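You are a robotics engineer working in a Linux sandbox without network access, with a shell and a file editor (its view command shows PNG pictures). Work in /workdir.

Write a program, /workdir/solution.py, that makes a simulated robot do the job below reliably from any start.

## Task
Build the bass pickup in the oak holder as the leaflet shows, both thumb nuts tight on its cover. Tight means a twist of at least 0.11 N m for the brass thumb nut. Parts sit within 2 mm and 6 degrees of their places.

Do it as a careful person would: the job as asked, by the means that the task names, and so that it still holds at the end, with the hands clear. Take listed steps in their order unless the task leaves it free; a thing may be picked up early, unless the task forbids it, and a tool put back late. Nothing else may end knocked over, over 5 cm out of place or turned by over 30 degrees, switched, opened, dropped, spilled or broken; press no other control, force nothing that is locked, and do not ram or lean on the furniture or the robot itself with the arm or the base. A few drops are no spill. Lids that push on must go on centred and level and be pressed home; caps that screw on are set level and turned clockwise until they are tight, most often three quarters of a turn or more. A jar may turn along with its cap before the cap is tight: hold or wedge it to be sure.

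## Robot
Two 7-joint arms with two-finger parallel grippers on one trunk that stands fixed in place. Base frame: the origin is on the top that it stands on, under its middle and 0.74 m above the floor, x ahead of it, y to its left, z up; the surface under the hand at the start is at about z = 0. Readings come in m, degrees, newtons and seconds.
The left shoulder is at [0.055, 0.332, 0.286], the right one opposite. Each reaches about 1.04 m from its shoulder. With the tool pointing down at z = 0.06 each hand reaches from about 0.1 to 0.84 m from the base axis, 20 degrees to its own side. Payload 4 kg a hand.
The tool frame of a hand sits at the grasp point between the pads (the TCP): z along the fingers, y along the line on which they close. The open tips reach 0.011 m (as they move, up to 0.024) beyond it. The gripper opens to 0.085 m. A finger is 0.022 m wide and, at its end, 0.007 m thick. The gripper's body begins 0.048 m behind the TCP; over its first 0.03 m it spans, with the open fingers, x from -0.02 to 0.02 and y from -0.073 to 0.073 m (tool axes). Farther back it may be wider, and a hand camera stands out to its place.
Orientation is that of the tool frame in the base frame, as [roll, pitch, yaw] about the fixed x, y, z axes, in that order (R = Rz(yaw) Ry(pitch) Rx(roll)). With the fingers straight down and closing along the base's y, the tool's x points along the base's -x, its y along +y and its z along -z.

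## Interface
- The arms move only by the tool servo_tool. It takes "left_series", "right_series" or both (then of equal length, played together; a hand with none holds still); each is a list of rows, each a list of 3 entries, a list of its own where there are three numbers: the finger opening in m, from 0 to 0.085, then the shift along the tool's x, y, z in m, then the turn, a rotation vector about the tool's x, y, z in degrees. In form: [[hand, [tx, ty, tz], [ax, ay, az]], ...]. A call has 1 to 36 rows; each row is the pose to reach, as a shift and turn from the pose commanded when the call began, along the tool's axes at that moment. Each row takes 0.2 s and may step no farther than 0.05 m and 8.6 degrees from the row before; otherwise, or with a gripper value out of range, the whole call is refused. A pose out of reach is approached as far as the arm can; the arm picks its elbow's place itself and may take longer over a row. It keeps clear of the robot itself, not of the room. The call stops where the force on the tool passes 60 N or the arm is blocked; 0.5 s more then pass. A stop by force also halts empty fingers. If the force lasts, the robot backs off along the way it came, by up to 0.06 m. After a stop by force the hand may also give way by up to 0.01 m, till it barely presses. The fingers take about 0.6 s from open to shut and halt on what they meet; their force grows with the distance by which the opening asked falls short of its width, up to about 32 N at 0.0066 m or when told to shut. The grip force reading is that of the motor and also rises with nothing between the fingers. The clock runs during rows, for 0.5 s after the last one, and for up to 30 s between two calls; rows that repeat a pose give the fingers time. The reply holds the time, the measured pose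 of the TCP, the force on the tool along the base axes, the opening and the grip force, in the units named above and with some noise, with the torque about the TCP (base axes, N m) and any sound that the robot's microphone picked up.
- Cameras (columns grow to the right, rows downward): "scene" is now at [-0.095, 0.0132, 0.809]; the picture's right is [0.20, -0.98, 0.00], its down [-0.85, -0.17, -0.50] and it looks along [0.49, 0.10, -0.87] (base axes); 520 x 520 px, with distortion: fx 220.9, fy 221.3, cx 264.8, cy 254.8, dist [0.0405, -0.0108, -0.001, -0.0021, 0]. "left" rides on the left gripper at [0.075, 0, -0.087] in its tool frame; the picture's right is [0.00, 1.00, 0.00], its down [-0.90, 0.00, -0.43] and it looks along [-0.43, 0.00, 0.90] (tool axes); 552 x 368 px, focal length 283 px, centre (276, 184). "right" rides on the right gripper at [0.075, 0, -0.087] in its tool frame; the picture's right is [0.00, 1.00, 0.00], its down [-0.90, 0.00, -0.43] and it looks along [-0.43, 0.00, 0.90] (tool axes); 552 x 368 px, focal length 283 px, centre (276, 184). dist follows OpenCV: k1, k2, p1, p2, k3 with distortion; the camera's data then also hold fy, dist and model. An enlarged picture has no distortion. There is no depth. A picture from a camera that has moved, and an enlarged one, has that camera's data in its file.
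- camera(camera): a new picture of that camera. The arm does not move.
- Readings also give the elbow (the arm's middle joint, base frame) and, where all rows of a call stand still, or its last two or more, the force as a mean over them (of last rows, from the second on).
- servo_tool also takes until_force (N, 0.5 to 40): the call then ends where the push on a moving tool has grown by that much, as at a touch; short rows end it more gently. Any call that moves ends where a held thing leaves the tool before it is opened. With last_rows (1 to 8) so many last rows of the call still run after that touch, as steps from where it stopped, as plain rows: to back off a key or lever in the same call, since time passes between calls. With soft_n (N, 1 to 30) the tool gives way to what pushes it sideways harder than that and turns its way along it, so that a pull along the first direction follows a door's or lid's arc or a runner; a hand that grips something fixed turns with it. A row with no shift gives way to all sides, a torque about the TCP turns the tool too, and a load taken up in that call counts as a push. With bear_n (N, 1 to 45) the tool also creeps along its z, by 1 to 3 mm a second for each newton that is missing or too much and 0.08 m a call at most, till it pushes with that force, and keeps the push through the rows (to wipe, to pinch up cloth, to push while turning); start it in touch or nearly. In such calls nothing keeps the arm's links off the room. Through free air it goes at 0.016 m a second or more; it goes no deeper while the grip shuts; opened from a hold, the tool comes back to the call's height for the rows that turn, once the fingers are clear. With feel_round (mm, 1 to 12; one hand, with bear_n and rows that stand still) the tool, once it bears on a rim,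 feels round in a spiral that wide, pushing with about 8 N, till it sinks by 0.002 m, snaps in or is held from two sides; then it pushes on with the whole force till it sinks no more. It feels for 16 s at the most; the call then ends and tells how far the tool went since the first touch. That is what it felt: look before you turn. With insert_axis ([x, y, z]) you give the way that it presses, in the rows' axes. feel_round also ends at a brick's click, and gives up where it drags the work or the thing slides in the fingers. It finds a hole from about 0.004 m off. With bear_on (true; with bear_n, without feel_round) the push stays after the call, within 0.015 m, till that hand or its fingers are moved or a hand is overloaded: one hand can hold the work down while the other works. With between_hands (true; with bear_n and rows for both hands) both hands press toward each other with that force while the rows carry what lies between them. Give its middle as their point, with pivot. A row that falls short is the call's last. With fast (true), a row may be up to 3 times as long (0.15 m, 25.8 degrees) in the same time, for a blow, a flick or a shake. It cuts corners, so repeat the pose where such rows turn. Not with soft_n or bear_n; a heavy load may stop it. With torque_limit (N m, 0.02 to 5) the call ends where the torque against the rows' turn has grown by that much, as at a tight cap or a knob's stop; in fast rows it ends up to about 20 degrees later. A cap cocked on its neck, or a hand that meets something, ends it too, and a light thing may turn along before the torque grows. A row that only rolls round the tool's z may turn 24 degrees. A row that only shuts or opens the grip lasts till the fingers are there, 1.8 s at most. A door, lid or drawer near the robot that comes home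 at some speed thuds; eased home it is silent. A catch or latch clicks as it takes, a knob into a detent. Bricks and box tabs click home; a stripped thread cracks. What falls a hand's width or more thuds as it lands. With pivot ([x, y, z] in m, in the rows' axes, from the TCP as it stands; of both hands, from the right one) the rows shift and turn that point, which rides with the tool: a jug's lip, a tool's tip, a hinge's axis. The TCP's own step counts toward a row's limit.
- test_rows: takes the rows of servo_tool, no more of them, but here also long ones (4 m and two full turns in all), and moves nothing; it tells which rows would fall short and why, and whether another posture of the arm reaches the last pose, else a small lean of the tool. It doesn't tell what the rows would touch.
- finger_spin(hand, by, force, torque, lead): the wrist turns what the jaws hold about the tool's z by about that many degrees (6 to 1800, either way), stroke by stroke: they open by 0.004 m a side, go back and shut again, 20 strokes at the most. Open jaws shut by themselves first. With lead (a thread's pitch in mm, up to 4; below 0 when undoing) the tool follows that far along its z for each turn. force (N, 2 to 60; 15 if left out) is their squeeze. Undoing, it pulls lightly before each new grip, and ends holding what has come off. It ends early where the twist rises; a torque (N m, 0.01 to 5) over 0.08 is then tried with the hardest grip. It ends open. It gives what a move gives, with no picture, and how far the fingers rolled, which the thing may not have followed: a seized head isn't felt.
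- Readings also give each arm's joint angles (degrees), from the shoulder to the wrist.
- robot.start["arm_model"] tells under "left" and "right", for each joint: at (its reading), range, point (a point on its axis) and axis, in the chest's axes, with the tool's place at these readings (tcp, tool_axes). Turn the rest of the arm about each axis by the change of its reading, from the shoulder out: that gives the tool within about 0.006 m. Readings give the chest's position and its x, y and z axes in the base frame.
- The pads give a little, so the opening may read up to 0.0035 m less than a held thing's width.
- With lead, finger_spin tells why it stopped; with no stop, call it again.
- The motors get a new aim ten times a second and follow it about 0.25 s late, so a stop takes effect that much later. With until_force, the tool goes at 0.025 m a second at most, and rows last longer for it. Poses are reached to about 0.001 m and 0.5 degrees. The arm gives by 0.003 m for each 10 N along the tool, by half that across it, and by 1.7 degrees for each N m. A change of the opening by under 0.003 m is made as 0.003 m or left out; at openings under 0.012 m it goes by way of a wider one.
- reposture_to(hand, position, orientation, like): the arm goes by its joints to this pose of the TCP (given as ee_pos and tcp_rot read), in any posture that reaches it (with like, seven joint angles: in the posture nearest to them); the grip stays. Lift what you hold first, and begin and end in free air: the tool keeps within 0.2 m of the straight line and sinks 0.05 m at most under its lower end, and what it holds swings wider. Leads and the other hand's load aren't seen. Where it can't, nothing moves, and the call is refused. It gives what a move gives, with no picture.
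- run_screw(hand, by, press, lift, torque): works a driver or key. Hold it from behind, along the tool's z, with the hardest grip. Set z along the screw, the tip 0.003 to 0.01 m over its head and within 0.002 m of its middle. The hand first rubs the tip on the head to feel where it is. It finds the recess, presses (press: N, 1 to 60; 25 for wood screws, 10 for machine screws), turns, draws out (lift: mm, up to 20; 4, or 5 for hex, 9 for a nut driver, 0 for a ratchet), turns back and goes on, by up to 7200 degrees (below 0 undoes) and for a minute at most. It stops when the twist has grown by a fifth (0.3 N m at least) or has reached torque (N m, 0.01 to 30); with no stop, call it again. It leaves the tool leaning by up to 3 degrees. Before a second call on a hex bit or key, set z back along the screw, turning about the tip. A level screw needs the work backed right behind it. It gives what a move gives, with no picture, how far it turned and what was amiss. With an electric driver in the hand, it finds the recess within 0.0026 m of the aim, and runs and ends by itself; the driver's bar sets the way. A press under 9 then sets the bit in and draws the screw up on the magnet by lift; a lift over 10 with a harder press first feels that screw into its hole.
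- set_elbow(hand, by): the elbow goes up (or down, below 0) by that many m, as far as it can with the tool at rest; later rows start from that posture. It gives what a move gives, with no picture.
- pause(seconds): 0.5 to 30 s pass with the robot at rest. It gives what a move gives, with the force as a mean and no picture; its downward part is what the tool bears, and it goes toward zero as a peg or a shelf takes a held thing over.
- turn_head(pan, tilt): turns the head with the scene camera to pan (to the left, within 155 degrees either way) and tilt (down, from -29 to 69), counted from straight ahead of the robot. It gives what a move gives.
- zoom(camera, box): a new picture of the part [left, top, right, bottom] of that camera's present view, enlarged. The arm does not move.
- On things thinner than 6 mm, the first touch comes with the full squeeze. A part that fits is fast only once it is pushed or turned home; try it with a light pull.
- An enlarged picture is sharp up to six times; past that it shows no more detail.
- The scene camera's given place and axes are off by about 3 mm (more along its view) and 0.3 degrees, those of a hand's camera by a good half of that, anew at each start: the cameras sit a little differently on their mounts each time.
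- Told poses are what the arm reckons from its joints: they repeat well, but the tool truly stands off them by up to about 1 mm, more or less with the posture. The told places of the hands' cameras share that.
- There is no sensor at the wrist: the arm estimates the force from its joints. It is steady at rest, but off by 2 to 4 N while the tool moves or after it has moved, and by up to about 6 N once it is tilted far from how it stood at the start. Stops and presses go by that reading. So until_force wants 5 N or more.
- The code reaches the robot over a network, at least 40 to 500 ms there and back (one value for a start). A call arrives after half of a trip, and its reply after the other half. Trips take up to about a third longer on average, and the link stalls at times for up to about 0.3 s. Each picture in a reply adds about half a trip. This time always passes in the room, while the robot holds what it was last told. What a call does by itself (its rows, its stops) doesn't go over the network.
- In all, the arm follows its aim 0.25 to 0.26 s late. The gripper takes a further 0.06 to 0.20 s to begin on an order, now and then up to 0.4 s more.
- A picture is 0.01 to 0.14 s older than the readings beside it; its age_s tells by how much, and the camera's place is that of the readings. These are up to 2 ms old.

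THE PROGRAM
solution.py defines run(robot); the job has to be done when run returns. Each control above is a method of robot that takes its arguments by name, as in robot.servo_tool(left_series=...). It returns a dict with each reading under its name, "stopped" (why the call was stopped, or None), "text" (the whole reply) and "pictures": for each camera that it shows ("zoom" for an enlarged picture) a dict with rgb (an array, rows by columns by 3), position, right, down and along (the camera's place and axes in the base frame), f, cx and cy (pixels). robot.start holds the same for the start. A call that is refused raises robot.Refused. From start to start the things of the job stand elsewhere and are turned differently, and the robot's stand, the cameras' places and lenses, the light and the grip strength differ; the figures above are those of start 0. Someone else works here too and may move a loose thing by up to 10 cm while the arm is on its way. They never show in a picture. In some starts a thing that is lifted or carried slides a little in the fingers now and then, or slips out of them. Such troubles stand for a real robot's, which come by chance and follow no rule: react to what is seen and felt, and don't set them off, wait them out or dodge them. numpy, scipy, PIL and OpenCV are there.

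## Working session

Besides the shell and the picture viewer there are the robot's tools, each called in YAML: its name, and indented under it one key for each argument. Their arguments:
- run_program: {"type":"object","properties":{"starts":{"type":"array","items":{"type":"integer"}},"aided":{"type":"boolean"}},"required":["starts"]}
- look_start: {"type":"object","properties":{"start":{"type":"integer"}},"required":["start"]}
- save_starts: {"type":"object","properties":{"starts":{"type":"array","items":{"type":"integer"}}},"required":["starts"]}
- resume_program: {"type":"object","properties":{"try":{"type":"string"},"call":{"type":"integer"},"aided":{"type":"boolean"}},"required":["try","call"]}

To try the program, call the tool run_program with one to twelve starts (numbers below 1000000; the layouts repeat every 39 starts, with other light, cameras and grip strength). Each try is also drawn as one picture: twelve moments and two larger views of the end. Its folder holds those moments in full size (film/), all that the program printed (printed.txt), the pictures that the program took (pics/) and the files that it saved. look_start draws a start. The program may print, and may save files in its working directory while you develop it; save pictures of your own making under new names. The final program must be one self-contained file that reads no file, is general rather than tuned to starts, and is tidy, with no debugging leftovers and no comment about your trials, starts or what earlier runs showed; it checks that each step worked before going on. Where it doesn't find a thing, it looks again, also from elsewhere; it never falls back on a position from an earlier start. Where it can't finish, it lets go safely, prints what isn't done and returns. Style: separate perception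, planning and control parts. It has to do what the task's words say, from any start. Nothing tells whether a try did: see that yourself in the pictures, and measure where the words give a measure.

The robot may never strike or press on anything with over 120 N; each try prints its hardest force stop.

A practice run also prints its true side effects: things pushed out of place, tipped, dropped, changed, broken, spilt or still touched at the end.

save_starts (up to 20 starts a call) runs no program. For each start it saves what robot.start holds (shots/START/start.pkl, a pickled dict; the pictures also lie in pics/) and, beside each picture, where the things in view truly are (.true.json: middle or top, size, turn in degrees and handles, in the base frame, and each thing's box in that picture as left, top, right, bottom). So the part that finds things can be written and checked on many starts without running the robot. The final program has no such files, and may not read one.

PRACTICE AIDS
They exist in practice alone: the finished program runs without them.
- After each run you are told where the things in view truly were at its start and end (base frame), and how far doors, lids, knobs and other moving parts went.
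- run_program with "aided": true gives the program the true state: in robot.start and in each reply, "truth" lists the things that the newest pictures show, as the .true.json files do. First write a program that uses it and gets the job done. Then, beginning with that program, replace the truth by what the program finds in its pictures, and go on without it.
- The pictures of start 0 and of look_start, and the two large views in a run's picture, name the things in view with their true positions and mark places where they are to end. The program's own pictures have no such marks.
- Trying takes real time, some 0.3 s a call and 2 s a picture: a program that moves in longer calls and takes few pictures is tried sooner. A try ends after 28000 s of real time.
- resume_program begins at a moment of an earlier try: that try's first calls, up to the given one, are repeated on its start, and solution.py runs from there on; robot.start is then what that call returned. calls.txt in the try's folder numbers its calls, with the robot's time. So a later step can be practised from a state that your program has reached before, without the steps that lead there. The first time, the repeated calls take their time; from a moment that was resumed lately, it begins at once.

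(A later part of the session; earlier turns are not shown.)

```bash
cd /workdir; cat src/40_kinematics.py src/41_planner.py | head -c 29000
```

```text
# ======================================================================================
# Planning: kinematics, clearance and routes
# ======================================================================================


class Kinematics:
    """One arm, described standing straight up with all joints at zero."""

    def __init__(self, model, chest):
        self.limits = np.array(model['range'], float)
        self.points = apply(chest, np.multiply(model['point'], 1000))
        self.axes = unit(np.array(model['axis'])) @ chest[:3, :3].T
        tool = shift(*np.multiply(model['tcp'], 1000))
        tool[:3, :3] = Rotation.from_matrix(np.transpose(model['tool_axes'])).as_matrix()
        links = self.links(-np.array(model['at']))
        self.points, self.axes = self.joints(links)
        self.tool = links[-1] @ chest @ tool
        self.shoulder = np.r_[self.points[0, :2], self.points[1, 2]]

    def links(self, q):
        """How each link is moved from the upright arm, for joint angles (..., 7)."""
        angle = np.radians(q)[..., None, None]
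        cross = np.cross(np.eye(3), self.axes[:, None])
        spin = np.eye(3) + np.sin(angle) * cross + (1 - np.cos(angle)) * (cross @ cross)
        links = np.zeros(np.shape(q) + (4, 4))
        links[..., :3, :3] = spin
        links[..., :3, 3] = self.points - (spin @ self.points[..., None])[..., 0]
        links[..., 3, 3] = 1
        for i in range(1, 7):
            links[..., i, :, :] = links[..., i - 1, :, :] @ links[..., i, :, :]
        return links

    def joints(self, links):
        spin = links[..., :3, :3]
        return (spin @ self.points[..., None])[..., 0] + links[..., :3, 3], (spin @ self.axes[..., None])[..., 0]

    def forward(self, q):
        return self.links(q)[..., -1, :, :] @ self.tool

    def slack(self, q):
        """Degrees left to the nearest joint limit or to a stretched elbow."""
        low = self.limits[:, 0] + [0, 0, 0, 15, 0, 0, 0]
        return np.minimum(q - low, self.limits[:, 1] - q).min(-1)

    def converge(self, q, target, rounds=3):
        """The postures nearest to q (n, 7) with the tool at the target, and which of them got there."""
        for left in range(rounds, -1, -1):
            links = self.links(q)
            tool = links[:, -1] @ self.tool
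            twist = Rotation.from_matrix(target[..., :3, :3] @ tool[:, :3, :3].swapaxes(1, 2)).as_rotvec()
            error = np.c_[target[..., :3, 3] - tool[:, :3, 3], 300 * twist]
            if not left:
                return q, norm(error) < 0.5
            points, axes = self.joints(links)
            jacobian = np.concatenate([np.cross(axes, tool[:, None, :3, 3] - points), 300 * axes], 2)
            gram = jacobian.swapaxes(1, 2) @ jacobian + 4 * np.eye(6)
            q = q + np.degrees(jacobian @ np.linalg.solve(gram, error[..., None]))[..., 0]

    def postures(self, target):
        """Postures that reach the target, with the elbow at steps round its circle."""
        upper, fore = np.diff(self.points[[1, 3, 5], 2])
        span = target[:3, 3] - (self.tool[2, 3] - self.points[5, 2]) * target[:3, 2] - self.shoulder
        length = norm(span)
        if not 220 < length < upper + fore - 5:
            return np.zeros((0, 7))
        along = (upper ** 2 - fore ** 2 + length ** 2) / (2 * length)
        side = unit(np.cross([0, 0, 1], span))
        swivel = np.radians(np.arange(-60, 61, 10))[:, None]
        elbow = along * span / length + np.sqrt(upper ** 2 - along ** 2) * (
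            np.cos(swivel) * np.cross(span / length, side) + np.sin(swivel) * side)
        first, second = unit(elbow), unit(span - elbow)
        hinge = unit(np.cross(first, second))
        bend = np.degrees(np.arccos((first * second).sum(1)))

        def frames(axis):
            return np.stack([np.cross(hinge, axis), hinge, axis], 2)

        def both_ways(m):
            angles = np.degrees([np.arctan2(m[:, 1, 2], m[:, 0, 2]), np.arccos(m[:, 2, 2].clip(-1, 1)),
                                 np.arctan2(m[:, 2, 1], -m[:, 2, 0])]).T
            return angles, angles * [1, -1, 1] + [180, 0, 180]

        wrist = frames(second).swapaxes(1, 2) @ target[:3, :3] @ self.tool[:3, :3].T
        q = np.vstack([np.c_[a, bend, b] for a in both_ways(frames(first)) for b in both_ways(wrist)])
        q = wrap(q * np.sign(self.axes.sum(1)))
        q = q[(self.slack(q) > 0) & (abs(q[:, [2, 4]]).max(1) < 110)]  # leaves out twisted shoulders and wrists
        if not len(q):
            return q
        q, reached = self.converge(q, target)
        return q[reached & (self.slack(q) > JOINT_SLACK)]


DOWN = turn(x=180)
JOINT_SLACK = 3.0
REST = np.array([0.0, -20, 0, 62, 0, 30, 0])
LEVERS = np.array([800, 900, 550, 600, 320, 330, 110]) * np.pi / 180  # sweep of the arm per degree of a joint

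# Balls that wrap the arm: joints before it, height above the shoulder, offset outward, radius.
ARM_BALLS = np.array([
    (0, -255, 0, 50), (0, -205, 0, 50), (0, -155, 0, 50), (1, -110, 0, 52), (1, -60, -12, 56), (1, 0, -28, 55),
    (2, 0, 32, 55), (2, 60, 24, 54), (2, 120, 12, 52), (2, 180, 10, 52), (3, 240, 10, 54), (3, 300, 12, 54),
    (3, 360, 24, 54), (3, 421, 32, 55), (4, 421, -24, 55), (4, 480, -14, 52), (4, 540, 0, 44), (4, 590, 0, 42),
    (4, 640, 0, 42), (5, 690, 12, 42), (5, 735, 16, 44), (6, 735, -16, 44), (6, 780, -12, 42), (6, 830, 0, 40)])


class Arm:
    """What the planner knows of an arm: its shape, its posture and what it holds."""

    def __init__(self, name, model, chest):
        self.name = name
        self.kinematics = Kinematics(model, chest)
        self.side = np.sign(self.kinematics.shoulder[1])
        self.q = np.array(model['at'], float)
        self.tool = self.aim = self.kinematics.forward(self.q)
        self.gap = self.asked_gap = WIDE_OPEN
        self.held = None  # a thing, with its pose in the tool frame
        self.camera = CAMERA_MOUNT

    def grips(self, thing):
        """Whether the fingers stand as far apart as they do on this thing."""
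        return abs(self.gap - thing.breadth) < 2.5

    def balls(self, q, hand):
        """Centres (..., n, 3) and radii of the arm's balls, followed by those of the hand."""
        links = self.kinematics.links(q)
        frames = np.concatenate([np.broadcast_to(np.eye(4), links[..., :1, :, :].shape), links], -3)
        frames = frames[..., ARM_BALLS[:, 0], :3, :]
        upright = self.kinematics.shoulder + np.c_[0 * ARM_BALLS[:, 1], self.side * ARM_BALLS[:, 2], ARM_BALLS[:, 1]]
        arm = (frames[..., :3] @ upright[..., None])[..., 0] + frames[..., 3]
        tool = links[..., -1, :, :] @ self.kinematics.tool
        placed = hand[:, :3] @ tool[..., :3, :3].swapaxes(-1, -2) + tool[..., None, :3, 3]
        return np.concatenate([arm, placed], -2), np.r_[ARM_BALLS[:, 3], hand[:, 3]]


class Space:
    """The room in which one arm, with given balls at its hand, can move while the other stands still.
    A laden hand has to stay low and point down, so that a part that slips does not fall far."""

    def __init__(self, arm, hand, solids, other, other_q, laden=False):
        self.arm, self.hand, self.solids, self.laden = arm, hand, solids, laden
        self.kinematics = arm.kinematics
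        centres, radii = other.balls(other_q, hand_balls(WIDE_OPEN))
        self.other = centres[radii > 12], radii[radii > 12]
        self.moving = np.r_[ARM_BALLS[:, 0] > 1, np.ones(len(hand), bool)]
        self.outer = np.r_[ARM_BALLS[:, 1] > 600, np.ones(len(hand), bool)]
        self.inner = np.r_[ARM_BALLS[:, 1] < 200, np.zeros(len(hand), bool)]

    def clearance(self, q):
        return self.gaps(q).min(1)

    def gaps(self, q):
        """For postures (n, 7): the room beyond the safety margins to each solid, to the arm itself,
        to the other arm and to the edge of the elbow-up postures, which are those that the robot keeps to."""
        centres, radii = self.arm.balls(q, self.hand)
        centres = centres.astype('f4')
        padded = radii * 1.15

        def between(chosen, others, other_radii):
            a = centres[:, chosen]
            squares = (a ** 2).sum(-1)[..., None] + (others ** 2).sum(-1)[..., None, :] - 2 * a @ others.swapaxes(-1, -2)
            return (np.sqrt(np.maximum(squares, 0)) - padded[chosen, None] - other_radii).min((1, 2))

        room = (distances(centres[:, self.moving], self.solids) - padded[self.moving, None]).min(1)
        own = between(self.outer, centres[:, self.inner], radii[self.inner] + 8)
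        other = between(self.moving & (radii > 6), self.other[0].astype('f4'), self.other[1] + 15)
        shoulder, elbow, wrist = (centres[:, np.flatnonzero(ARM_BALLS[:, 1] == z)].mean(1) for z in (0, 421, 735))
        line = unit(wrist - shoulder)
        outward = unit(np.cross(line, np.cross(elbow - shoulder, line)))
        upward = outward[:, 2] / np.hypot(line[:, 0], line[:, 1])
        gaps = np.c_[room, own, other, 400 * (upward - np.cos(np.radians(62))), elbow[:, 0] + 130]
        if self.laden:
            tool = self.kinematics.forward(q)
            gaps = np.c_[gaps, 200 - tool[:, 2, 3], -200 * (tool[:, 2, 2] + 0.5)]
        return gaps

    def descents(self, q, start, end):
        """Follows the straight line from start to end from the postures q, as the servo would.
        Gives the postures at the end and the least clearance and joint slack on the way."""
        steps = int(max(norm(end[:3, 3] - start[:3, 3]) / 30, angle_between(start, end) / 15)) + 1
        room, slack = self.clearance(q), self.kinematics.slack(q)
        for share in np.arange(1, steps + 1) / steps:
            q, reached = self.kinematics.converge(q, between_poses(start, end, share), 2)
            room = np.where(reached, np.minimum(room, self.clearance(q)), -np.inf)
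            slack = np.minimum(slack, self.kinematics.slack(q))
        return q, room, slack

    def free(self, a, b, least):
        shares = np.linspace(0, 1, int(abs(b - a) @ LEVERS / 18) + 2)[:, None]
        return all((self.gaps(a + part * (b - a)) >= least).all() for part in (shares[::6], shares))

    def level_route(self, a, b, least, depth=3):
        """A direct route, propped up by postures at the height of its ends wherever it would sag."""
        if self.free(a, b, least):
            return [b]
        if not depth:
            return None
        start, middle, end = self.kinematics.forward(np.array([a, (a + b) / 2, b]))
        prop = raised(middle, max(0, (start[2, 3] + end[2, 3]) / 2 - middle[2, 3]) + 12)
        (q,), (reached,) = self.kinematics.converge((a + b)[None] / 2, prop, 5)
        if not reached or self.kinematics.slack(q) < JOINT_SLACK or (self.gaps(q[None]) < least).any():
            return None
        first = self.level_route(a, q, least, depth - 1)
        second = first and self.level_route(q, b, least, depth - 1)
        return second and first + second

    def searched_route(self, a, b, least):
        """A route found by growing random trees from both ends, then shortened."""
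        chance = np.random.default_rng(0)
        low, high = self.kinematics.limits.T + np.array([[20], [-8]])
        trees = [([a], [-1]), ([b], [-1])]

        def grow(tree, goal, steps):
            nodes, parents = tree
            at = int(norm((np.array(nodes) - goal) * LEVERS).argmin())
            for _ in range(steps):
                way = goal - nodes[at]
                share = min(1.0, 250 / max(norm(way * LEVERS), 1e-6))
                if not self.free(nodes[at], nodes[at] + share * way, least):
                    break
                nodes.append(nodes[at] + share * way)
                parents.append(at)
                at = len(nodes) - 1
                if share == 1:
                    return at, True
            return at, False

        def branch(tree, at):
            return [] if at < 0 else branch(tree, tree[1][at]) + [tree[0][at]]

        for attempt in range(150 if self.laden else 1500):
            one, other = trees[attempt % 2], trees[1 - attempt % 2]
            goal = chance.normal(a + chance.random() * (b - a), chance.uniform(15, 70) / (1 + self.laden))
            if self.laden:
                tool = self.kinematics.forward(goal)
                goal = self.kinematics.converge(goal[None], shift(*tool[:2, 3], 150) @ turn(z=heading(tool)) @ DOWN)[0][0]
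            tip, _ = grow(one, goal.clip(low, high), 3)
            meeting, met = grow(other, one[0][tip], 30)
            if met:
                path = branch(one, tip) + branch(other, meeting)[-2::-1]
                return self.shortened(path[::-1] if attempt % 2 else path, least, chance)[1:]
        return None

    def shortened(self, path, least, chance):
        for _ in range(60):
            if len(path) < 3:
                break
            i, j = np.sort(chance.choice(len(path) - 1, 2, replace=False))
            a, b = (path[k] + chance.random() * (path[k + 1] - path[k]) for k in (i, j))
            if self.free(a, b, least):
                path = path[:i + 1] + [a, b] + path[j + 1:]
        kept = [0]
        while kept[-1] < len(path) - 1:
            kept.append(next(j for j in range(len(path) - 1, kept[-1], -1)
                             if j == kept[-1] + 1 or self.free(path[kept[-1]], path[j], least)))
        return [path[i] for i in kept]

    def hops(self, a, b):
        """Splits a move until the tool stays near a straight line, so that the robot takes it as it is."""
        places = self.kinematics.forward(np.linspace(a, b, 13))[:, :3, 3]
        bulge = norm(places - np.linspace(places[0], places[-1], 13)).max()
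        if bulge < 130 and places[:, 2].min() > places[[0, -1], 2].min() - 30 and abs(b - a).max() < 170:
            return [b]
        return self.hops(a, (a + b) / 2) + self.hops((a + b) / 2, b)

    def route(self, a, b):
        """Postures that lead from a to b in joint-straight hops, or None."""
        least = np.minimum(0, self.gaps(np.array([a, b])).min(0) - 0.5)
        path = self.level_route(a, b, least) or self.searched_route(a, b, least)
        return path and [q for start, end in zip([a] + path, path) for q in self.hops(start, end)]
# ======================================================================================
# Planning: grasps, places and viewpoints
# ======================================================================================

CLUTTER_TOP = 60.0  # nothing in the work area is taller than this
HOVER = 72.0  # the height of the lowest point of the hand and its load between moves
GRIP_HEIGHT = {PLATE: 0.8, MAGNET: 3.0, COIL: 7.5, POLE: 9.0, COVER: 9.0, NUT: 4.0}  # fingertips over the underside
CARRY_WEIGHTS = np.array([1, 1, 1, 1, 0.7, 0.7, 0.3])  # how much each joint counts in the length of a carry
NUT_GRIP = Thing(NUT, shift(z=finger_reach(NUT.width) + GRIP_HEIGHT[NUT]) @ DOWN)
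STROKE = 140.0  # how far the hand rolls at a time on a nut; a longer stroke would swing the elbow out
RELEASE = 4.0  # how much wider than a part the fingers open to let it go


@dataclass
class Move:
    """A tool pose to which an arm comes straight down, from the posture q, with its fingers so far apart."""
    tool: np.ndarray
    gap: float
    cost: float
    held: Thing = None  # the part in the tool frame, when the fingers are shut
    laden: bool = False  # whether the hand comes with the part or for it
    hover: float = HOVER
    stroke: np.ndarray = None  # the shift by which the shut fingers then draw a part over the bench
    arm: Arm = None
    q: np.ndarray = None


def wrapped(gap, held=None):
    """The balls round the hand and what it holds."""
    if held is None:
        return hand_balls(gap)
    corners = held.corners()
    return np.vstack([hand_balls(gap), np.c_[np.vstack([corners, (corners[:4] + corners[4:]) / 2]), np.zeros(12)]])


def lowest(tool, balls):
    return (apply(tool, balls[:, :3])[:, 2] - balls[:, 3]).min()


def hand_room(tools, gaps, solids, heights=(0, 6, 14, 26, 44)):
    """The least distance between the hand and the solids on the way down to each of the tool poses."""
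    tools, gaps = np.array(tools), np.broadcast_to(gaps, len(tools))
    near = [solids[i] for i in np.flatnonzero(distances(tools[:, :3, 3], solids).min(0) < 230)]
    room = np.full(len(tools), 99.0)
    for gap in np.unique(gaps) if near else ():
        balls, chosen = hand_balls(gap), tools[gaps == gap]
        centres = balls[:, :3] @ chosen[:, :3, :3].swapaxes(1, 2) + chosen[:, None, :3, 3]
        room[gaps == gap] = np.min([(distances(centres + [0, 0, height], near).min(2) - 1.1 * balls[:, 3]).min(1)
                                    for height in heights], 0)
    return room


def grasp_pose(thing, tip, tilt, skew=0.0):
    """The tool pose that has the fingertips at a point, and the thing as it is held once the pads have squared it up.
    They close along its y axis, unless it is on its edge."""
    azimuth = heading(thing.pose) if thing.on_edge else heading(thing.pose @ turn(z=90)) - 90
    square = shift(*tip) @ turn(z=azimuth) @ DOWN
    to_tool = turn(y=tilt) @ shift(z=-finger_reach(thing.breadth))
    held = thing.moved(inverse(square @ to_tool))
    if thing.shape.round and held.pose[2, 2] > 0:
        held.pose = held.pose @ shift(z=thing.shape.height) @ turn(y=180)
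    return square @ turn(z=skew) @ to_tool, held


def lying_grasps(thing, awkward):
    """Grasps of a round thing on its side. A corner of the pad goes to the end that will be its top;
    with the steep tilts, the hand can then stand the thing up without its camera touching the bench.
    The awkward ones only get it out of a tight place: the fingertips stay just under its middle."""
    shape = thing.shape
    level_spin = np.degrees(np.arctan2(thing.pose[2, 1], thing.pose[2, 0]))
    ways = [(0, offset, 0) for offset in about(8, 4)] if awkward else [(52, -2.7, 0), (-38, 0.8, 1), (25, 0, 12), (-25, 0, 12), (0, 0, 10)]
    for spin, (tilt, offset, cost) in itertools.product((0, 180), ways):
        frame = thing.pose @ turn(z=level_spin + spin)
        height = -1.5 if awkward else 0.7 + 11 * np.sin(np.radians(abs(tilt))) - shape.width / 2
        tip = thing.middle + offset * np.cross(frame[:3, 1], (0, 0, 1)) + [0, 0, height]
        yield cost + abs(offset) / 4, shape.width, *grasp_pose(Thing(shape, frame), tip, tilt)


def standing_grasps(thing, awkward):
    """Grasps of a thing on its underside or its edge. The awkward ones take a round thing with the edges of the pads,
    and a long one with the pads at an angle to its sides."""
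    shape = thing.shape
    tall = shape.width if thing.on_edge else shape.height
    if shape.round:
        ways = itertools.product(range(0, 360, 15), (-6, 6) if awkward else [0], [0])
    else:
        ways = itertools.product((0, 180), about(0.38 * min(shape.length, 104), 13 if awkward else 8),
                                 (-40, -20, 20, 40) if awkward else [0])
    for (spin, offset, skew), tilt in itertools.product(ways, (0, -10, 10, -20, 20, -30, 30, -42, 42)):
        frame = thing.pose @ turn(z=spin)
        height = max(GRIP_HEIGHT[shape], 0.6 + 11 * np.sin(np.radians(abs(tilt)))) - tall / 2
        tip = thing.middle + offset * frame[:3, 0] + [0, 0, height]
        span = thing.breadth / np.cos(np.radians(skew)) + 22 * np.tan(np.radians(abs(skew)))
        yield abs(tilt) / 5 + abs(offset) / 8 + abs(skew) / 5, span, *grasp_pose(Thing(shape, frame), tip, tilt, skew)


class Planner:
    def __init__(self, arms):
        self.arms = arms
        self.bench = None

    def other(self, arm):
        return self.arms[1 - self.arms.index(arm)]

    def fixtures(self, arm):
        if self.bench:
            return self.bench.fixtures
        centres, radii = arm.balls(arm.q, hand_balls(arm.gap))  # the bench has not been seen yet
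        left = max(440, (centres[:, 1] + radii).max() + 10)
        return HEAD_POST + ROOM + [layer(100), block((-FAR, FAR), (left, FAR), (-FAR, FAR))] + [
            block((x, FAR), (-FAR, FAR), (-FAR, top)) for x, top in ((130, 210), (470, 290), (640, FAR))]

    def route(self, arm, q, held):
        """Postures that take an arm to q with what it holds, or None. At work, the other arm is always at rest."""
        other = self.other(arm)
        balls = wrapped(held.breadth, held) if held else wrapped(WIDE_OPEN)
        solids = self.fixtures(arm) + [layer(CLUTTER_TOP)]
        return Space(arm, balls, solids, other, REST if self.bench else other.q, bool(held)).route(arm.q, q)

    def low_space(self, arm, gap):
        """The space of an arm whose fingers are down among the parts."""
        balls = hand_balls(gap)
        return Space(arm, balls[balls[:, 3] > 12], self.bench.fixtures + [layer(0)], self.other(arm), REST)

    def postures(self, arm, move):
        """The postures from which an arm can make a move, and their costs. The other arm is taken to be at rest."""
        above = raised(move.tool, max(0, move.hover - lowest(move.tool, wrapped(min(move.gap, 30), move.held))))
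        present, reached = arm.kinematics.converge(arm.q[None], above)
        q = np.vstack([arm.kinematics.postures(above), present[reached & (abs(present - arm.q).max() < 20)]])
        if len(q):
            balls = wrapped(move.held.breadth, move.held) if move.laden else wrapped(WIDE_OPEN)
            q = q[Space(arm, balls, self.bench.fixtures + [layer(CLUTTER_TOP - 8)], self.other(arm), REST).clearance(q) > 0]
        if not len(q):
            return q, np.zeros(0)
        _, room, slack = self.low_space(arm, move.gap).descents(q, above, move.tool)
        costs = (move.cost + np.maximum(0, 25 - room) / 5 + np.maximum(0, 20 - slack) / 5
                 + np.maximum(0, 10 - abs(q[:, [1, 5]])).sum(1) / 8)
        able = (room > 0) & (slack > JOINT_SLACK)
        return q[able], costs[able]

    def options(self, arm, moves, onward=None):
        """The moves that the arm can make, each in its best posture, the more promising ones first.
        With onward, a function that gives the postures and costs of the move to follow, these count too."""
        for move in sorted(moves, key=lambda move: move.cost + angle_between(arm.tool, move.tool) / 90):
            later, later_costs = onward(move) if onward else (arm.q[None], np.zeros(1))
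            q, costs = self.postures(arm, move) if len(later) else ([], None)
            if len(q):
                carry = norm((q[:, None] - later) * CARRY_WEIGHTS)
                if onward or move.laden:
                    costs = costs + np.where(carry < 150, carry / 45 + later_costs, np.inf).min(1)
                costs = costs + norm(q - arm.q) / 90
                if costs.min() < np.inf:
                    yield replace(move, cost=costs.min(), arm=arm, q=q[costs.argmin()])

    def best(self, arm, moves, onward=None):
        """The cheapest of the first few moves that the arm can make."""
        options = sorted(itertools.islice(self.options(arm, moves, onward), 4), key=lambda move: move.cost)
        return next((move for move in options if self.route(arm, move.q, move.held if move.laden else None)), None)

    def grasps(self, thing, awkward=False):
        """The grasps of a loose thing that leave room for the hand."""
        lying = thing.shape.round and thing.lean > 37
        costs, spans, tools, helds = zip(*(lying_grasps if lying else standing_grasps)(thing, awkward))
        others = solids_of(other for other in self.bench.things if other is not thing) + self.bench.fixtures
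        shut = hand_room(tools, thing.breadth, others, [0])
        gaps = np.minimum(np.add.outer([16, 9, 5], spans), WIDE_OPEN)
        rooms = np.array([np.minimum(shut, hand_room(tools, gap, others + thing.solids)) for gap in gaps])
        penalties = np.where(rooms > 0.3, np.maximum(0, 4 - rooms) * 1.5 + [[0], [1], [3]], np.inf)
        troubles = self.bench.troubles(thing)  # after a grasp has failed, others get their chance
        penalties += 3 * min(troubles, 3) * np.random.default_rng(troubles).random(len(tools))
        return [Move(tools[i], gaps[k, i], costs[i] + penalties[k, i], helds[i])
                for i, k in enumerate(penalties.argmin(0)) if penalties[k, i] < np.inf]

    def release_height(self, tool, seat):
        """How far above this tool pose the fingers have to stay to be clear of the pickup."""
        heights = np.arange(0, 16, 0.5)
        solids = solids_of(self.bench.built)
        room = hand_room([raised(tool, height) for height in heights], seat.shape.width + 1, solids, [0])
        return heights[room < -0.5].max(initial=-0.5) + 0.5

    def placings(self, held, seat, spare=0.0):
        """The moves that bring a part, as it is held, to its seat. With spare, they allow for its sliding a little."""
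        lean = np.degrees(np.arccos(np.clip(-held.pose[2, 2], -1, 1)))
        if held.shape is not seat.shape or lean > 24 or seat.shape is NUT and (lean > 5 or abs(held.middle[0]) > 2.5):
            return []
        tools = [self.bench.target(seat) @ turn(z=spin) @ inverse(held.pose) for spin in (0, 180)]
        others = solids_of(self.bench.loose + [self.bench.pole_block])
        return [Move(tool, seat.shape.width + RELEASE, lean / 4, held, True) for tool in tools
                if self.release_height(tool, seat) <= seat.drop * (1 - spare)
                and hand_room([tool], seat.shape.width + RELEASE, others)[0] > 0]

    def seating(self, held, seat, tool):
        """Of the two tool poses that bring a held part to its seat, the one nearer to that given."""
        tools = [self.bench.target(seat) @ turn(z=spin) @ inverse(held.pose) for spin in (0, 180)]
        return min(tools, key=lambda other: angle_between(tool, other))

    def screwing(self, seat, arms):
        """A move that brings open fingers round the nut at a seat, at the middle of a stroke.
        A rolling hand takes the arm toward its smallest joint angles, so it starts from those."""
        nut = self.bench.target(seat)
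        moves = [Move(nut @ turn(z=spin) @ inverse(NUT_GRIP.pose), NUT.width + 10, 0) for spin in range(0, 360, 20)]
        options = [replace(move, cost=cost + norm(q) / 10 + 6 * change, arm=arm, q=q) for change, arm in enumerate(arms)
                   for move in moves for q, cost in zip(*self.postures(arm, move))]
        for margin, move in itertools.product((10, 0), sorted(options, key=lambda move: move.cost)):
            if all(self.can_go_on(move, move.tool @ turn(z=side * STROKE / 2), margin) for side in SIDES):
                return move
        return None

    def can_go_on(self, move, end, margin=0.0):
        """Whether the arm can take the tool from the end of a move straight on to another pose."""
        q = move.arm.kinematics.converge(move.q[None], move.tool, 5)[0]
        _, room, slack = self.low_space(move.arm, move.gap).descents(q, move.tool, end)
        return room[0] > margin and slack[0] > JOINT_SLACK

    def onward(self, arm, seat):
        """A function that gives, for a grasp, the postures in which the arm easily seats the part, and their costs."""
        known = {}

        def postures(grasp):
            key = (grasp.held.pose.round() + 0.0).tobytes()
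            if key not in known:
                found = [self.postures(arm, move) for move in self.placings(grasp.held, seat, spare=0.15)]
                q, costs = (np.concatenate(part) for part in zip((np.zeros((0, 7)), []), *found))
                known[key] = q[costs < 7.5], costs[costs < 7.5]
            return known[key]
        return postures

    def choose(self, things, arms, seat=None, awkward=False):
        """The best grasp of any of the things, and that thing; with a seat, one that takes it straight there."""
        grasps = [(thing, self.grasps(thing, awkward)) for thing in things if arms and not self.burden(thing)
                  and (not seat or thing.shape is seat.shape and not (thing.askew or thing.on_edge))]
        grasps.sort(key=lambda pair: (min((move.cost for move in pair[1]), default=0) // 2, apart(pair[0].pose, self.bench.frame)))
        choices = []
        for change, arm in enumerate(arms):
            onward = seat and self.onward(arm, seat)
            for thing, moves in grasps:
                move = self.best(arm, moves, onward)
                if move and move.cost < 6:
                    return thing, move
                choices += [(move.cost + 3 * change, thing, move)] if move else []
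        return min(choices, key=lambda choice: choice[0])[1:] if choices else None

    def builders(self, arms):
        """The arms that reach the holder with ease."""
        return [arm for arm in arms if 265 < norm(self.bench.frame[:2, 3] - arm.kinematics.shoulder[:2]) < 650]

    def fetching(self, things, seat, arms):
        """The thing to go for next and the move: a grasp that takes it straight to its seat if there is one,
        else any grasp, else a stroke that draws it into the open."""
        builders = self.builders(arms)
        return (self.choose(thi
```

```bash
cd /workdir; sed -n '/def builders/,$p' src/41_planner.py; cat src/50_control.py
```

```text
    def builders(self, arms):
        """The arms that reach the holder with ease."""
        return [arm for arm in arms if 265 < norm(self.bench.frame[:2, 3] - arm.kinematics.shoulder[:2]) < 650]

    def fetching(self, things, seat, arms):
        """The thing to go for next and the move: a grasp that takes it straight to its seat if there is one,
        else any grasp, else a stroke that draws it into the open."""
        builders = self.builders(arms)
        return (self.choose(things, arms, seat) or self.choose(things, builders)
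                or self.choose(things, [arm for arm in arms if arm not in builders])
                or self.choose(things, arms, awkward=True) or self.dragging(things, arms) or (None, None))

    def strokes(self, thing):
        """Shifts that bring a thing into more open ground without running it into anything fixed, the best first."""
        bench = self.bench
        fixed = solids_of(bench.built + [bench.pole_block]) + bench.fixtures + ARM_FEET
        loose = solids_of(other for other in bench.loose if other is not thing) + [layer(-FAR / 2)]
        outline, rolls = thing.outline(), thing.shape.round and thing.lean > 45

        def ease(stroke):
            path = outline + np.linspace(0, stroke, 7)[:, None]
            room = distances(path, fixed).min((1, 2))
            if room[1:].min() < np.clip(room[0] - 1, -0.3, 2) or not bench.within(thing.middle + stroke[None])[0]:
                return -np.inf
            middle = thing.middle + stroke + [0, 0, 50]
            return (min(distances(middle, bench.fixtures).min(), 120) + min(distances(middle, ARM_FEET).min(), 220)
                    + 4 * min(room[-1], 20) + 3 * min(distances(path[1:], loose).min(), 5)
                    - max(norm(middle - bench.frame[:3, 3]), 200) / 2 - rolls * abs(np.cross(stroke, thing.pose[:3, 2])[2]))

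        strokes = [turn(z=angle)[:3, 0] * length for angle in range(0, 360, 20) for length in (35, 70)]
        eases = np.array([ease(stroke) for stroke in strokes])
        return [strokes[k] for k in np.argsort(-eases) if eases[k] > ease(np.zeros(3))]

    def presses(self, thing, others):
        """Moves that set the lowest edge of the shut fingertips on the top of a thing."""
        top = max(solid.corners()[:, 2].max() for solid in thing.solids if min(solid.half[:2]) > 3)
        tips = grid((-11, 11), (-7, 7), [finger_reach(0)])
        leans = [(0, 0), *itertools.product((20, 35, 48), (0, 90, 180, 270))]
        moves = []
        for offset, azimuth, (tilt, spin) in itertools.product(about(0.42 * thing.shape.length, 18), range(0, 360, 15), leans):
            tool = shift(*(thing.middle + offset * thing.pose[:3, 0])[:2], top) @ turn(z=azimuth) @ DOWN @ turn(y=tilt) @ turn(z=spin)
            heights = apply(tool, tips)[:, 2]
            edge = tips[heights < heights.min() + 0.1].mean(0)
            moves.append(Move(tool @ shift(*-edge), 0, (abs(offset) + tilt + spin % 180 / 3) / 10))
        tools = [move.tool for move in moves]
        return list(itertools.compress(moves, (hand_room(tools, 0, others) > 0) & (hand_room(tools, 0, thing.solids, [2]) > 0)))

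    def dragging(self, things, arms):
        """A thing, and a move that presses on its top and draws it into the open."""
        for thing in itertools.filterfalse(self.burden, things):
            others = solids_of(other for other in self.bench.things if other is not thing) + self.bench.fixtures
            presses = self.presses(thing, others)
            moves = sorted((move for arm in arms for move in itertools.islice(self.options(arm, presses), 20)), key=lambda move: move.cost)
            for stroke, move in itertools.product(self.strokes(thing), moves):
                end = shift(*stroke) @ move.tool
                if self.can_go_on(move, end) and hand_room([end], 0, others) > 0:
                    return thing, replace(move, stroke=stroke)
        return None

    def burden(self, thing):
        """The loose things that rest on this one."""
        return [other for other in self.bench.loose if other is not thing and other.corners()[:, 2].min() > thing.pose[2, 3] + 2.5
                and distances(other.middle * [1, 1, 0] + [0, 0, thing.pose[2, 3] + 2], thing.solids).min() < 1]

    def neighbours(self, thing):
        """The loose things that may be in the way of taking this one, nearest first."""
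        gaps = {other: distances(other.corners(), thing.solids).min() for other in self.bench.loose if other is not thing}
        return self.burden(thing) or sorted((other for other in gaps if gaps[other] < 35), key=gaps.get)

    def free_spots(self, arm):
        """Spots on the bench that have room for the held part, well apart, the handiest first."""
        bench, reach = self.bench, arm.held.shape.length / 2
        spots = bench.cells[bench.doubt < 0.3] * [1, 1, 0]
        room = distances(spots + [0, 0, 2], solids_of(bench.things)).min(1) - reach
        open_air = distances(spots + [0, 0, 50], bench.fixtures).min(1)
        spans = np.array([norm(spots[:, :2] - a.kinematics.shoulder[:2]) for a in self.arms])
        builders = [[a in self.builders(self.arms)] for a in self.arms]
        handy = (builders & (spans > 280) & (spans < 660)).any(0) & (spans > 200).all(0)
        costs = (norm(spots - arm.tool[:3, 3]) / 150 + np.maximum(0, 40 - room) / 5 + np.maximum(0, 130 - open_air) / 12
                 + 20 * ~handy + np.maximum(0, abs(spans[self.arms.index(arm)] - 480) - 170) / 25)
        costs += 10 * (norm(spots[:, None] - np.reshape(bench.failures, (-1, 3))) < 60).sum(1)
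        costs[(room < 4) | (open_air < reach + 15)] = np.inf
        while np.isfinite(costs).any():
            spot = spots[costs.argmin()]
            yield spot
            costs[norm(spots - spot) < 45] = np.inf

    def leaving(self, arm, spot, attitude):
        """A move that leaves the held part on a spot and in an attitude, turned about the vertical in any way."""
        held, gap = arm.held, arm.held.breadth + 12
        tools = [shift(*spot) @ turn(z=spin) @ attitude @ inverse(held.pose) for spin in range(0, 360, 30)]
        tools = [raised(tool, max(0, 0.3 - lowest(tool, hand_balls(held.breadth)))) for tool in tools if tool[2, 2] < -0.5]
        rooms = hand_room(tools, gap, solids_of(self.bench.things)) if tools else []
        return self.best(arm, [Move(tool, gap, 0, held, True) for tool, room in zip(tools, rooms) if room > 3])

    def setting_down(self, arm):
        """A move that leaves the held part, upright if it can be, where it is easily taken to its seat."""
        held, spare = arm.held, None
        seat = next((seat for seat in self.bench.seats if seat.pose is None), None)
        seat = seat if seat and seat.shape is held.shape else None
        rests = attitudes(held.shape)
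        for attitude in rests + [rest @ turn(z=180) for rest in rests[1:]]:
            for spot in itertools.islice(self.free_spots(arm), 14):
                move = self.leaving(arm, spot, attitude)
                left = move and held.moved(move.tool)
                if move and self.choose([left], self.arms, None if left.lean > 37 else seat):
                    return move
                spare = spare or move
            if spare:
                self.bench.failures.append(held.moved(spare.tool).middle)
                return spare
        return None

    @staticmethod
    def straight_down(arm):
        """The move that leaves the held part right under the hand."""
        tool = raised(arm.aim, -arm.held.moved(arm.aim).bottom)
        return Move(tool, arm.held.breadth + RELEASE, 0, arm=arm, q=arm.q)

    def viewpoint(self, point, distance, arms, azimuths=range(0, 360, 30), slants=(-15, 10, -38, 35)):
        """A move that puts a hand's camera at a distance from a point on the bench, with a clear line of sight."""
        for arm in arms:
            cameras = [(shift(*point) @ turn(z=azimuth) @ DOWN @ turn(y=slant) @ turn(z=90) @ shift(z=-distance), abs(slant + 15) / 12)
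                       for azimuth in azimuths for slant in slants]
            moves = [Move(camera @ turn(x=-8) @ inverse(CAMERA_MOUNT), WIDE_OPEN, cost, hover=0) for camera, cost in cameras
                     if distances(np.linspace(camera[:3, 3], point, 12)[:-1], self.bench.fixtures).min() > 5]
            chosen = self.best(arm, moves)
            if chosen:
                return chosen
        return None


# ======================================================================================
# Control: the calls to the robot
# ======================================================================================

TOUCH = 7.0  # newtons at which a guarded move ends


class Setback(Exception):
    """A step did not work out; the message tells which."""


class Rig:
    def __init__(self, robot):
        self.robot, start = robot, robot.start
        chest = shift(*np.multiply(start['chest position'], 1000))
        chest[:3, :3] = np.transpose(start['chest axes'])
        self.arms = [Arm(name, start['arm_model'][name], chest) for name in ('right', 'left')]
        self.lenses = start['pictures']
        self.read(start)
        for arm in self.arms:
            arm.aim = arm.tool

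    def read(self, reply):
        for arm in self.arms:
            arm.q = np.array(reply[f'{arm.name}_joint angles'], float)
            arm.gap = 1000 * reply[f'{arm.name}_finger_gap']
            arm.tool = shift(*np.multiply(reply[f'{arm.name}_ee_pos'], 1000))
            arm.tool[:3, :3] = Rotation.from_euler('xyz', reply[f'{arm.name}_tcp_rot'], degrees=True).as_matrix()

    def call(self, control, **arguments):
        try:
            return getattr(self.robot, control)(**arguments)
        except self.robot.Refused as refusal:
            raise Setback(f'{control} was refused: {refusal}') from None

    def act(self, arm, goal, control, **arguments):
        """Makes a call that moves an arm toward a goal, and keeps track of the pose that it is told to hold."""
        reply = self.call(control, **arguments)
        self.read(reply)
        arrived = goal is not None and not reply['stopped'] and norm(arm.tool[:3, 3] - goal[:3, 3]) < 4
        arm.aim = goal if arrived else arm.tool
        return reply

    def hop(self, arm, q):
        """Goes to a posture by the joints; if that is refused, the servo takes the tool along the same path."""
        goal = arm.kinematics.forward(q)
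        angles = Rotation.from_matrix(goal[:3, :3]).as_euler('xyz', degrees=True)
        try:
            stopped = self.act(arm, goal, 'reposture_to', hand=arm.name, position=(goal[:3, 3] / 1000).tolist(),
                               orientation=angles.tolist(), like=q.tolist())['stopped']
        except Setback:
            path = np.linspace(arm.q, q, int(abs(q - arm.q).max() / 15) + 2)[1:]
            stopped = any(self.move(arm, pose) for pose in arm.kinematics.forward(path))
        if stopped:
            raise Setback(f'the {arm.name} arm was stopped on its way')

    def move(self, arm, goal, stride=15.0, wait=0, **options):
        """Moves the tool along a straight line; tells whether it was stopped on the way."""
        way = inverse(arm.aim) @ goal
        offset, twist = way[:3, 3], rotation_vector(way)
        count = int(min(36 - wait, max(norm(offset) / stride, norm(twist) / 6) + 1))
        rows = [[arm.asked_gap / 1000, (share * offset / 1000).tolist(), (share * twist).tolist()]
                for share in np.arange(1, count + 1) / count]
        options[f'{arm.name}_series'] = rows + rows[-1:] * wait
        return bool(self.act(arm, goal, 'servo_tool', **options)['stopped'])

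    def lower(self, arm, goal, force=TOUCH, stride=4.0):
        """Moves until the goal or a touch; gives the height above the goal at which the tool ends."""
        self.move(arm, goal, stride, until_force=force)
        return arm.tool[2, 3] - goal[2, 3]

    @staticmethod
    def trimmed(arm, goal):
        """The goal, offset by the level distance by which the tool now lags behind its aim."""
        return shift(*(arm.aim - arm.tool)[:2, 3].clip(-1.5, 1.5)) @ goal

    def set_fingers(self, arm, gap):
        arm.asked_gap = float(min(gap, WIDE_OPEN))
        self.move(arm, arm.aim, wait=1)

    def spin(self, arm, angle, torque, pitch):
        """Grips a nut, turns it and lets it go; gives the reason if the turn ended early."""
        reply = self.act(arm, None, 'finger_spin', hand=arm.name, by=angle, force=15, torque=torque,
                         lead=pitch if angle > 0 else -pitch)
        return reply['stopped'] or ''

    def zoom(self, camera, pose, points):
        """An enlarged picture that takes in the points."""
        lens = self.lenses[camera]
        size = np.array(lens['rgb'].shape[1::-1], float)
        local = apply(inverse(pose), points)
        uv = ([lens['cx'], lens['cy']] + lens['f'] * local[:, :2] / np.maximum(local[:, 2:], 1)).clip(0, size)
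        half = size / 2 * np.clip((np.ptp(uv, axis=0) / size).max() + 0.02, 1 / 6, 1)
        centre = ((uv.min(0) + uv.max(0)) / 2).clip(half, size - half)
        return self.call('zoom', camera=camera, box=np.r_[centre - half, centre + half].tolist())['pictures']['zoom']

    def overlook(self, points):
        """A view of the points from the head."""
        picture = self.zoom('scene', camera_pose(self.lenses['scene']), points)
        return self.masked(View(picture, camera_pose(picture)))

    def look(self, arm, points):
        """A view of the points from a hand; the place of its camera also gives that of the tool."""
        picture = self.zoom(arm.name, arm.tool @ arm.camera, points)
        arm.tool = camera_pose(picture) @ inverse(CAMERA_MOUNT)
        return self.masked(View(picture, arm.tool @ arm.camera))

    def finger_view(self, arm):
        """A view of the hand's own fingers, in the tool frame."""
        points = np.vstack([pad.corners() for pad in finger_pads(arm.gap + 16)])
        return View(self.zoom(arm.name, CAMERA_MOUNT, points), CAMERA_MOUNT)

    def masked(self, view):
        for arm in self.arms:
            hand = hand_balls(arm.gap)
            centres, radii = arm.balls(arm.q, hand)
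            centres[-len(hand):] = apply(arm.tool, hand[:, :3])
            view.mask_balls(centres, np.where(radii > 35, 1.2 * radii, radii))
            if norm(arm.tool[:3, 3] - view.eye) < 150:
                view.usable &= view.beside([pad.moved(arm.tool) for pad in finger_pads(arm.gap)])
        return view
```

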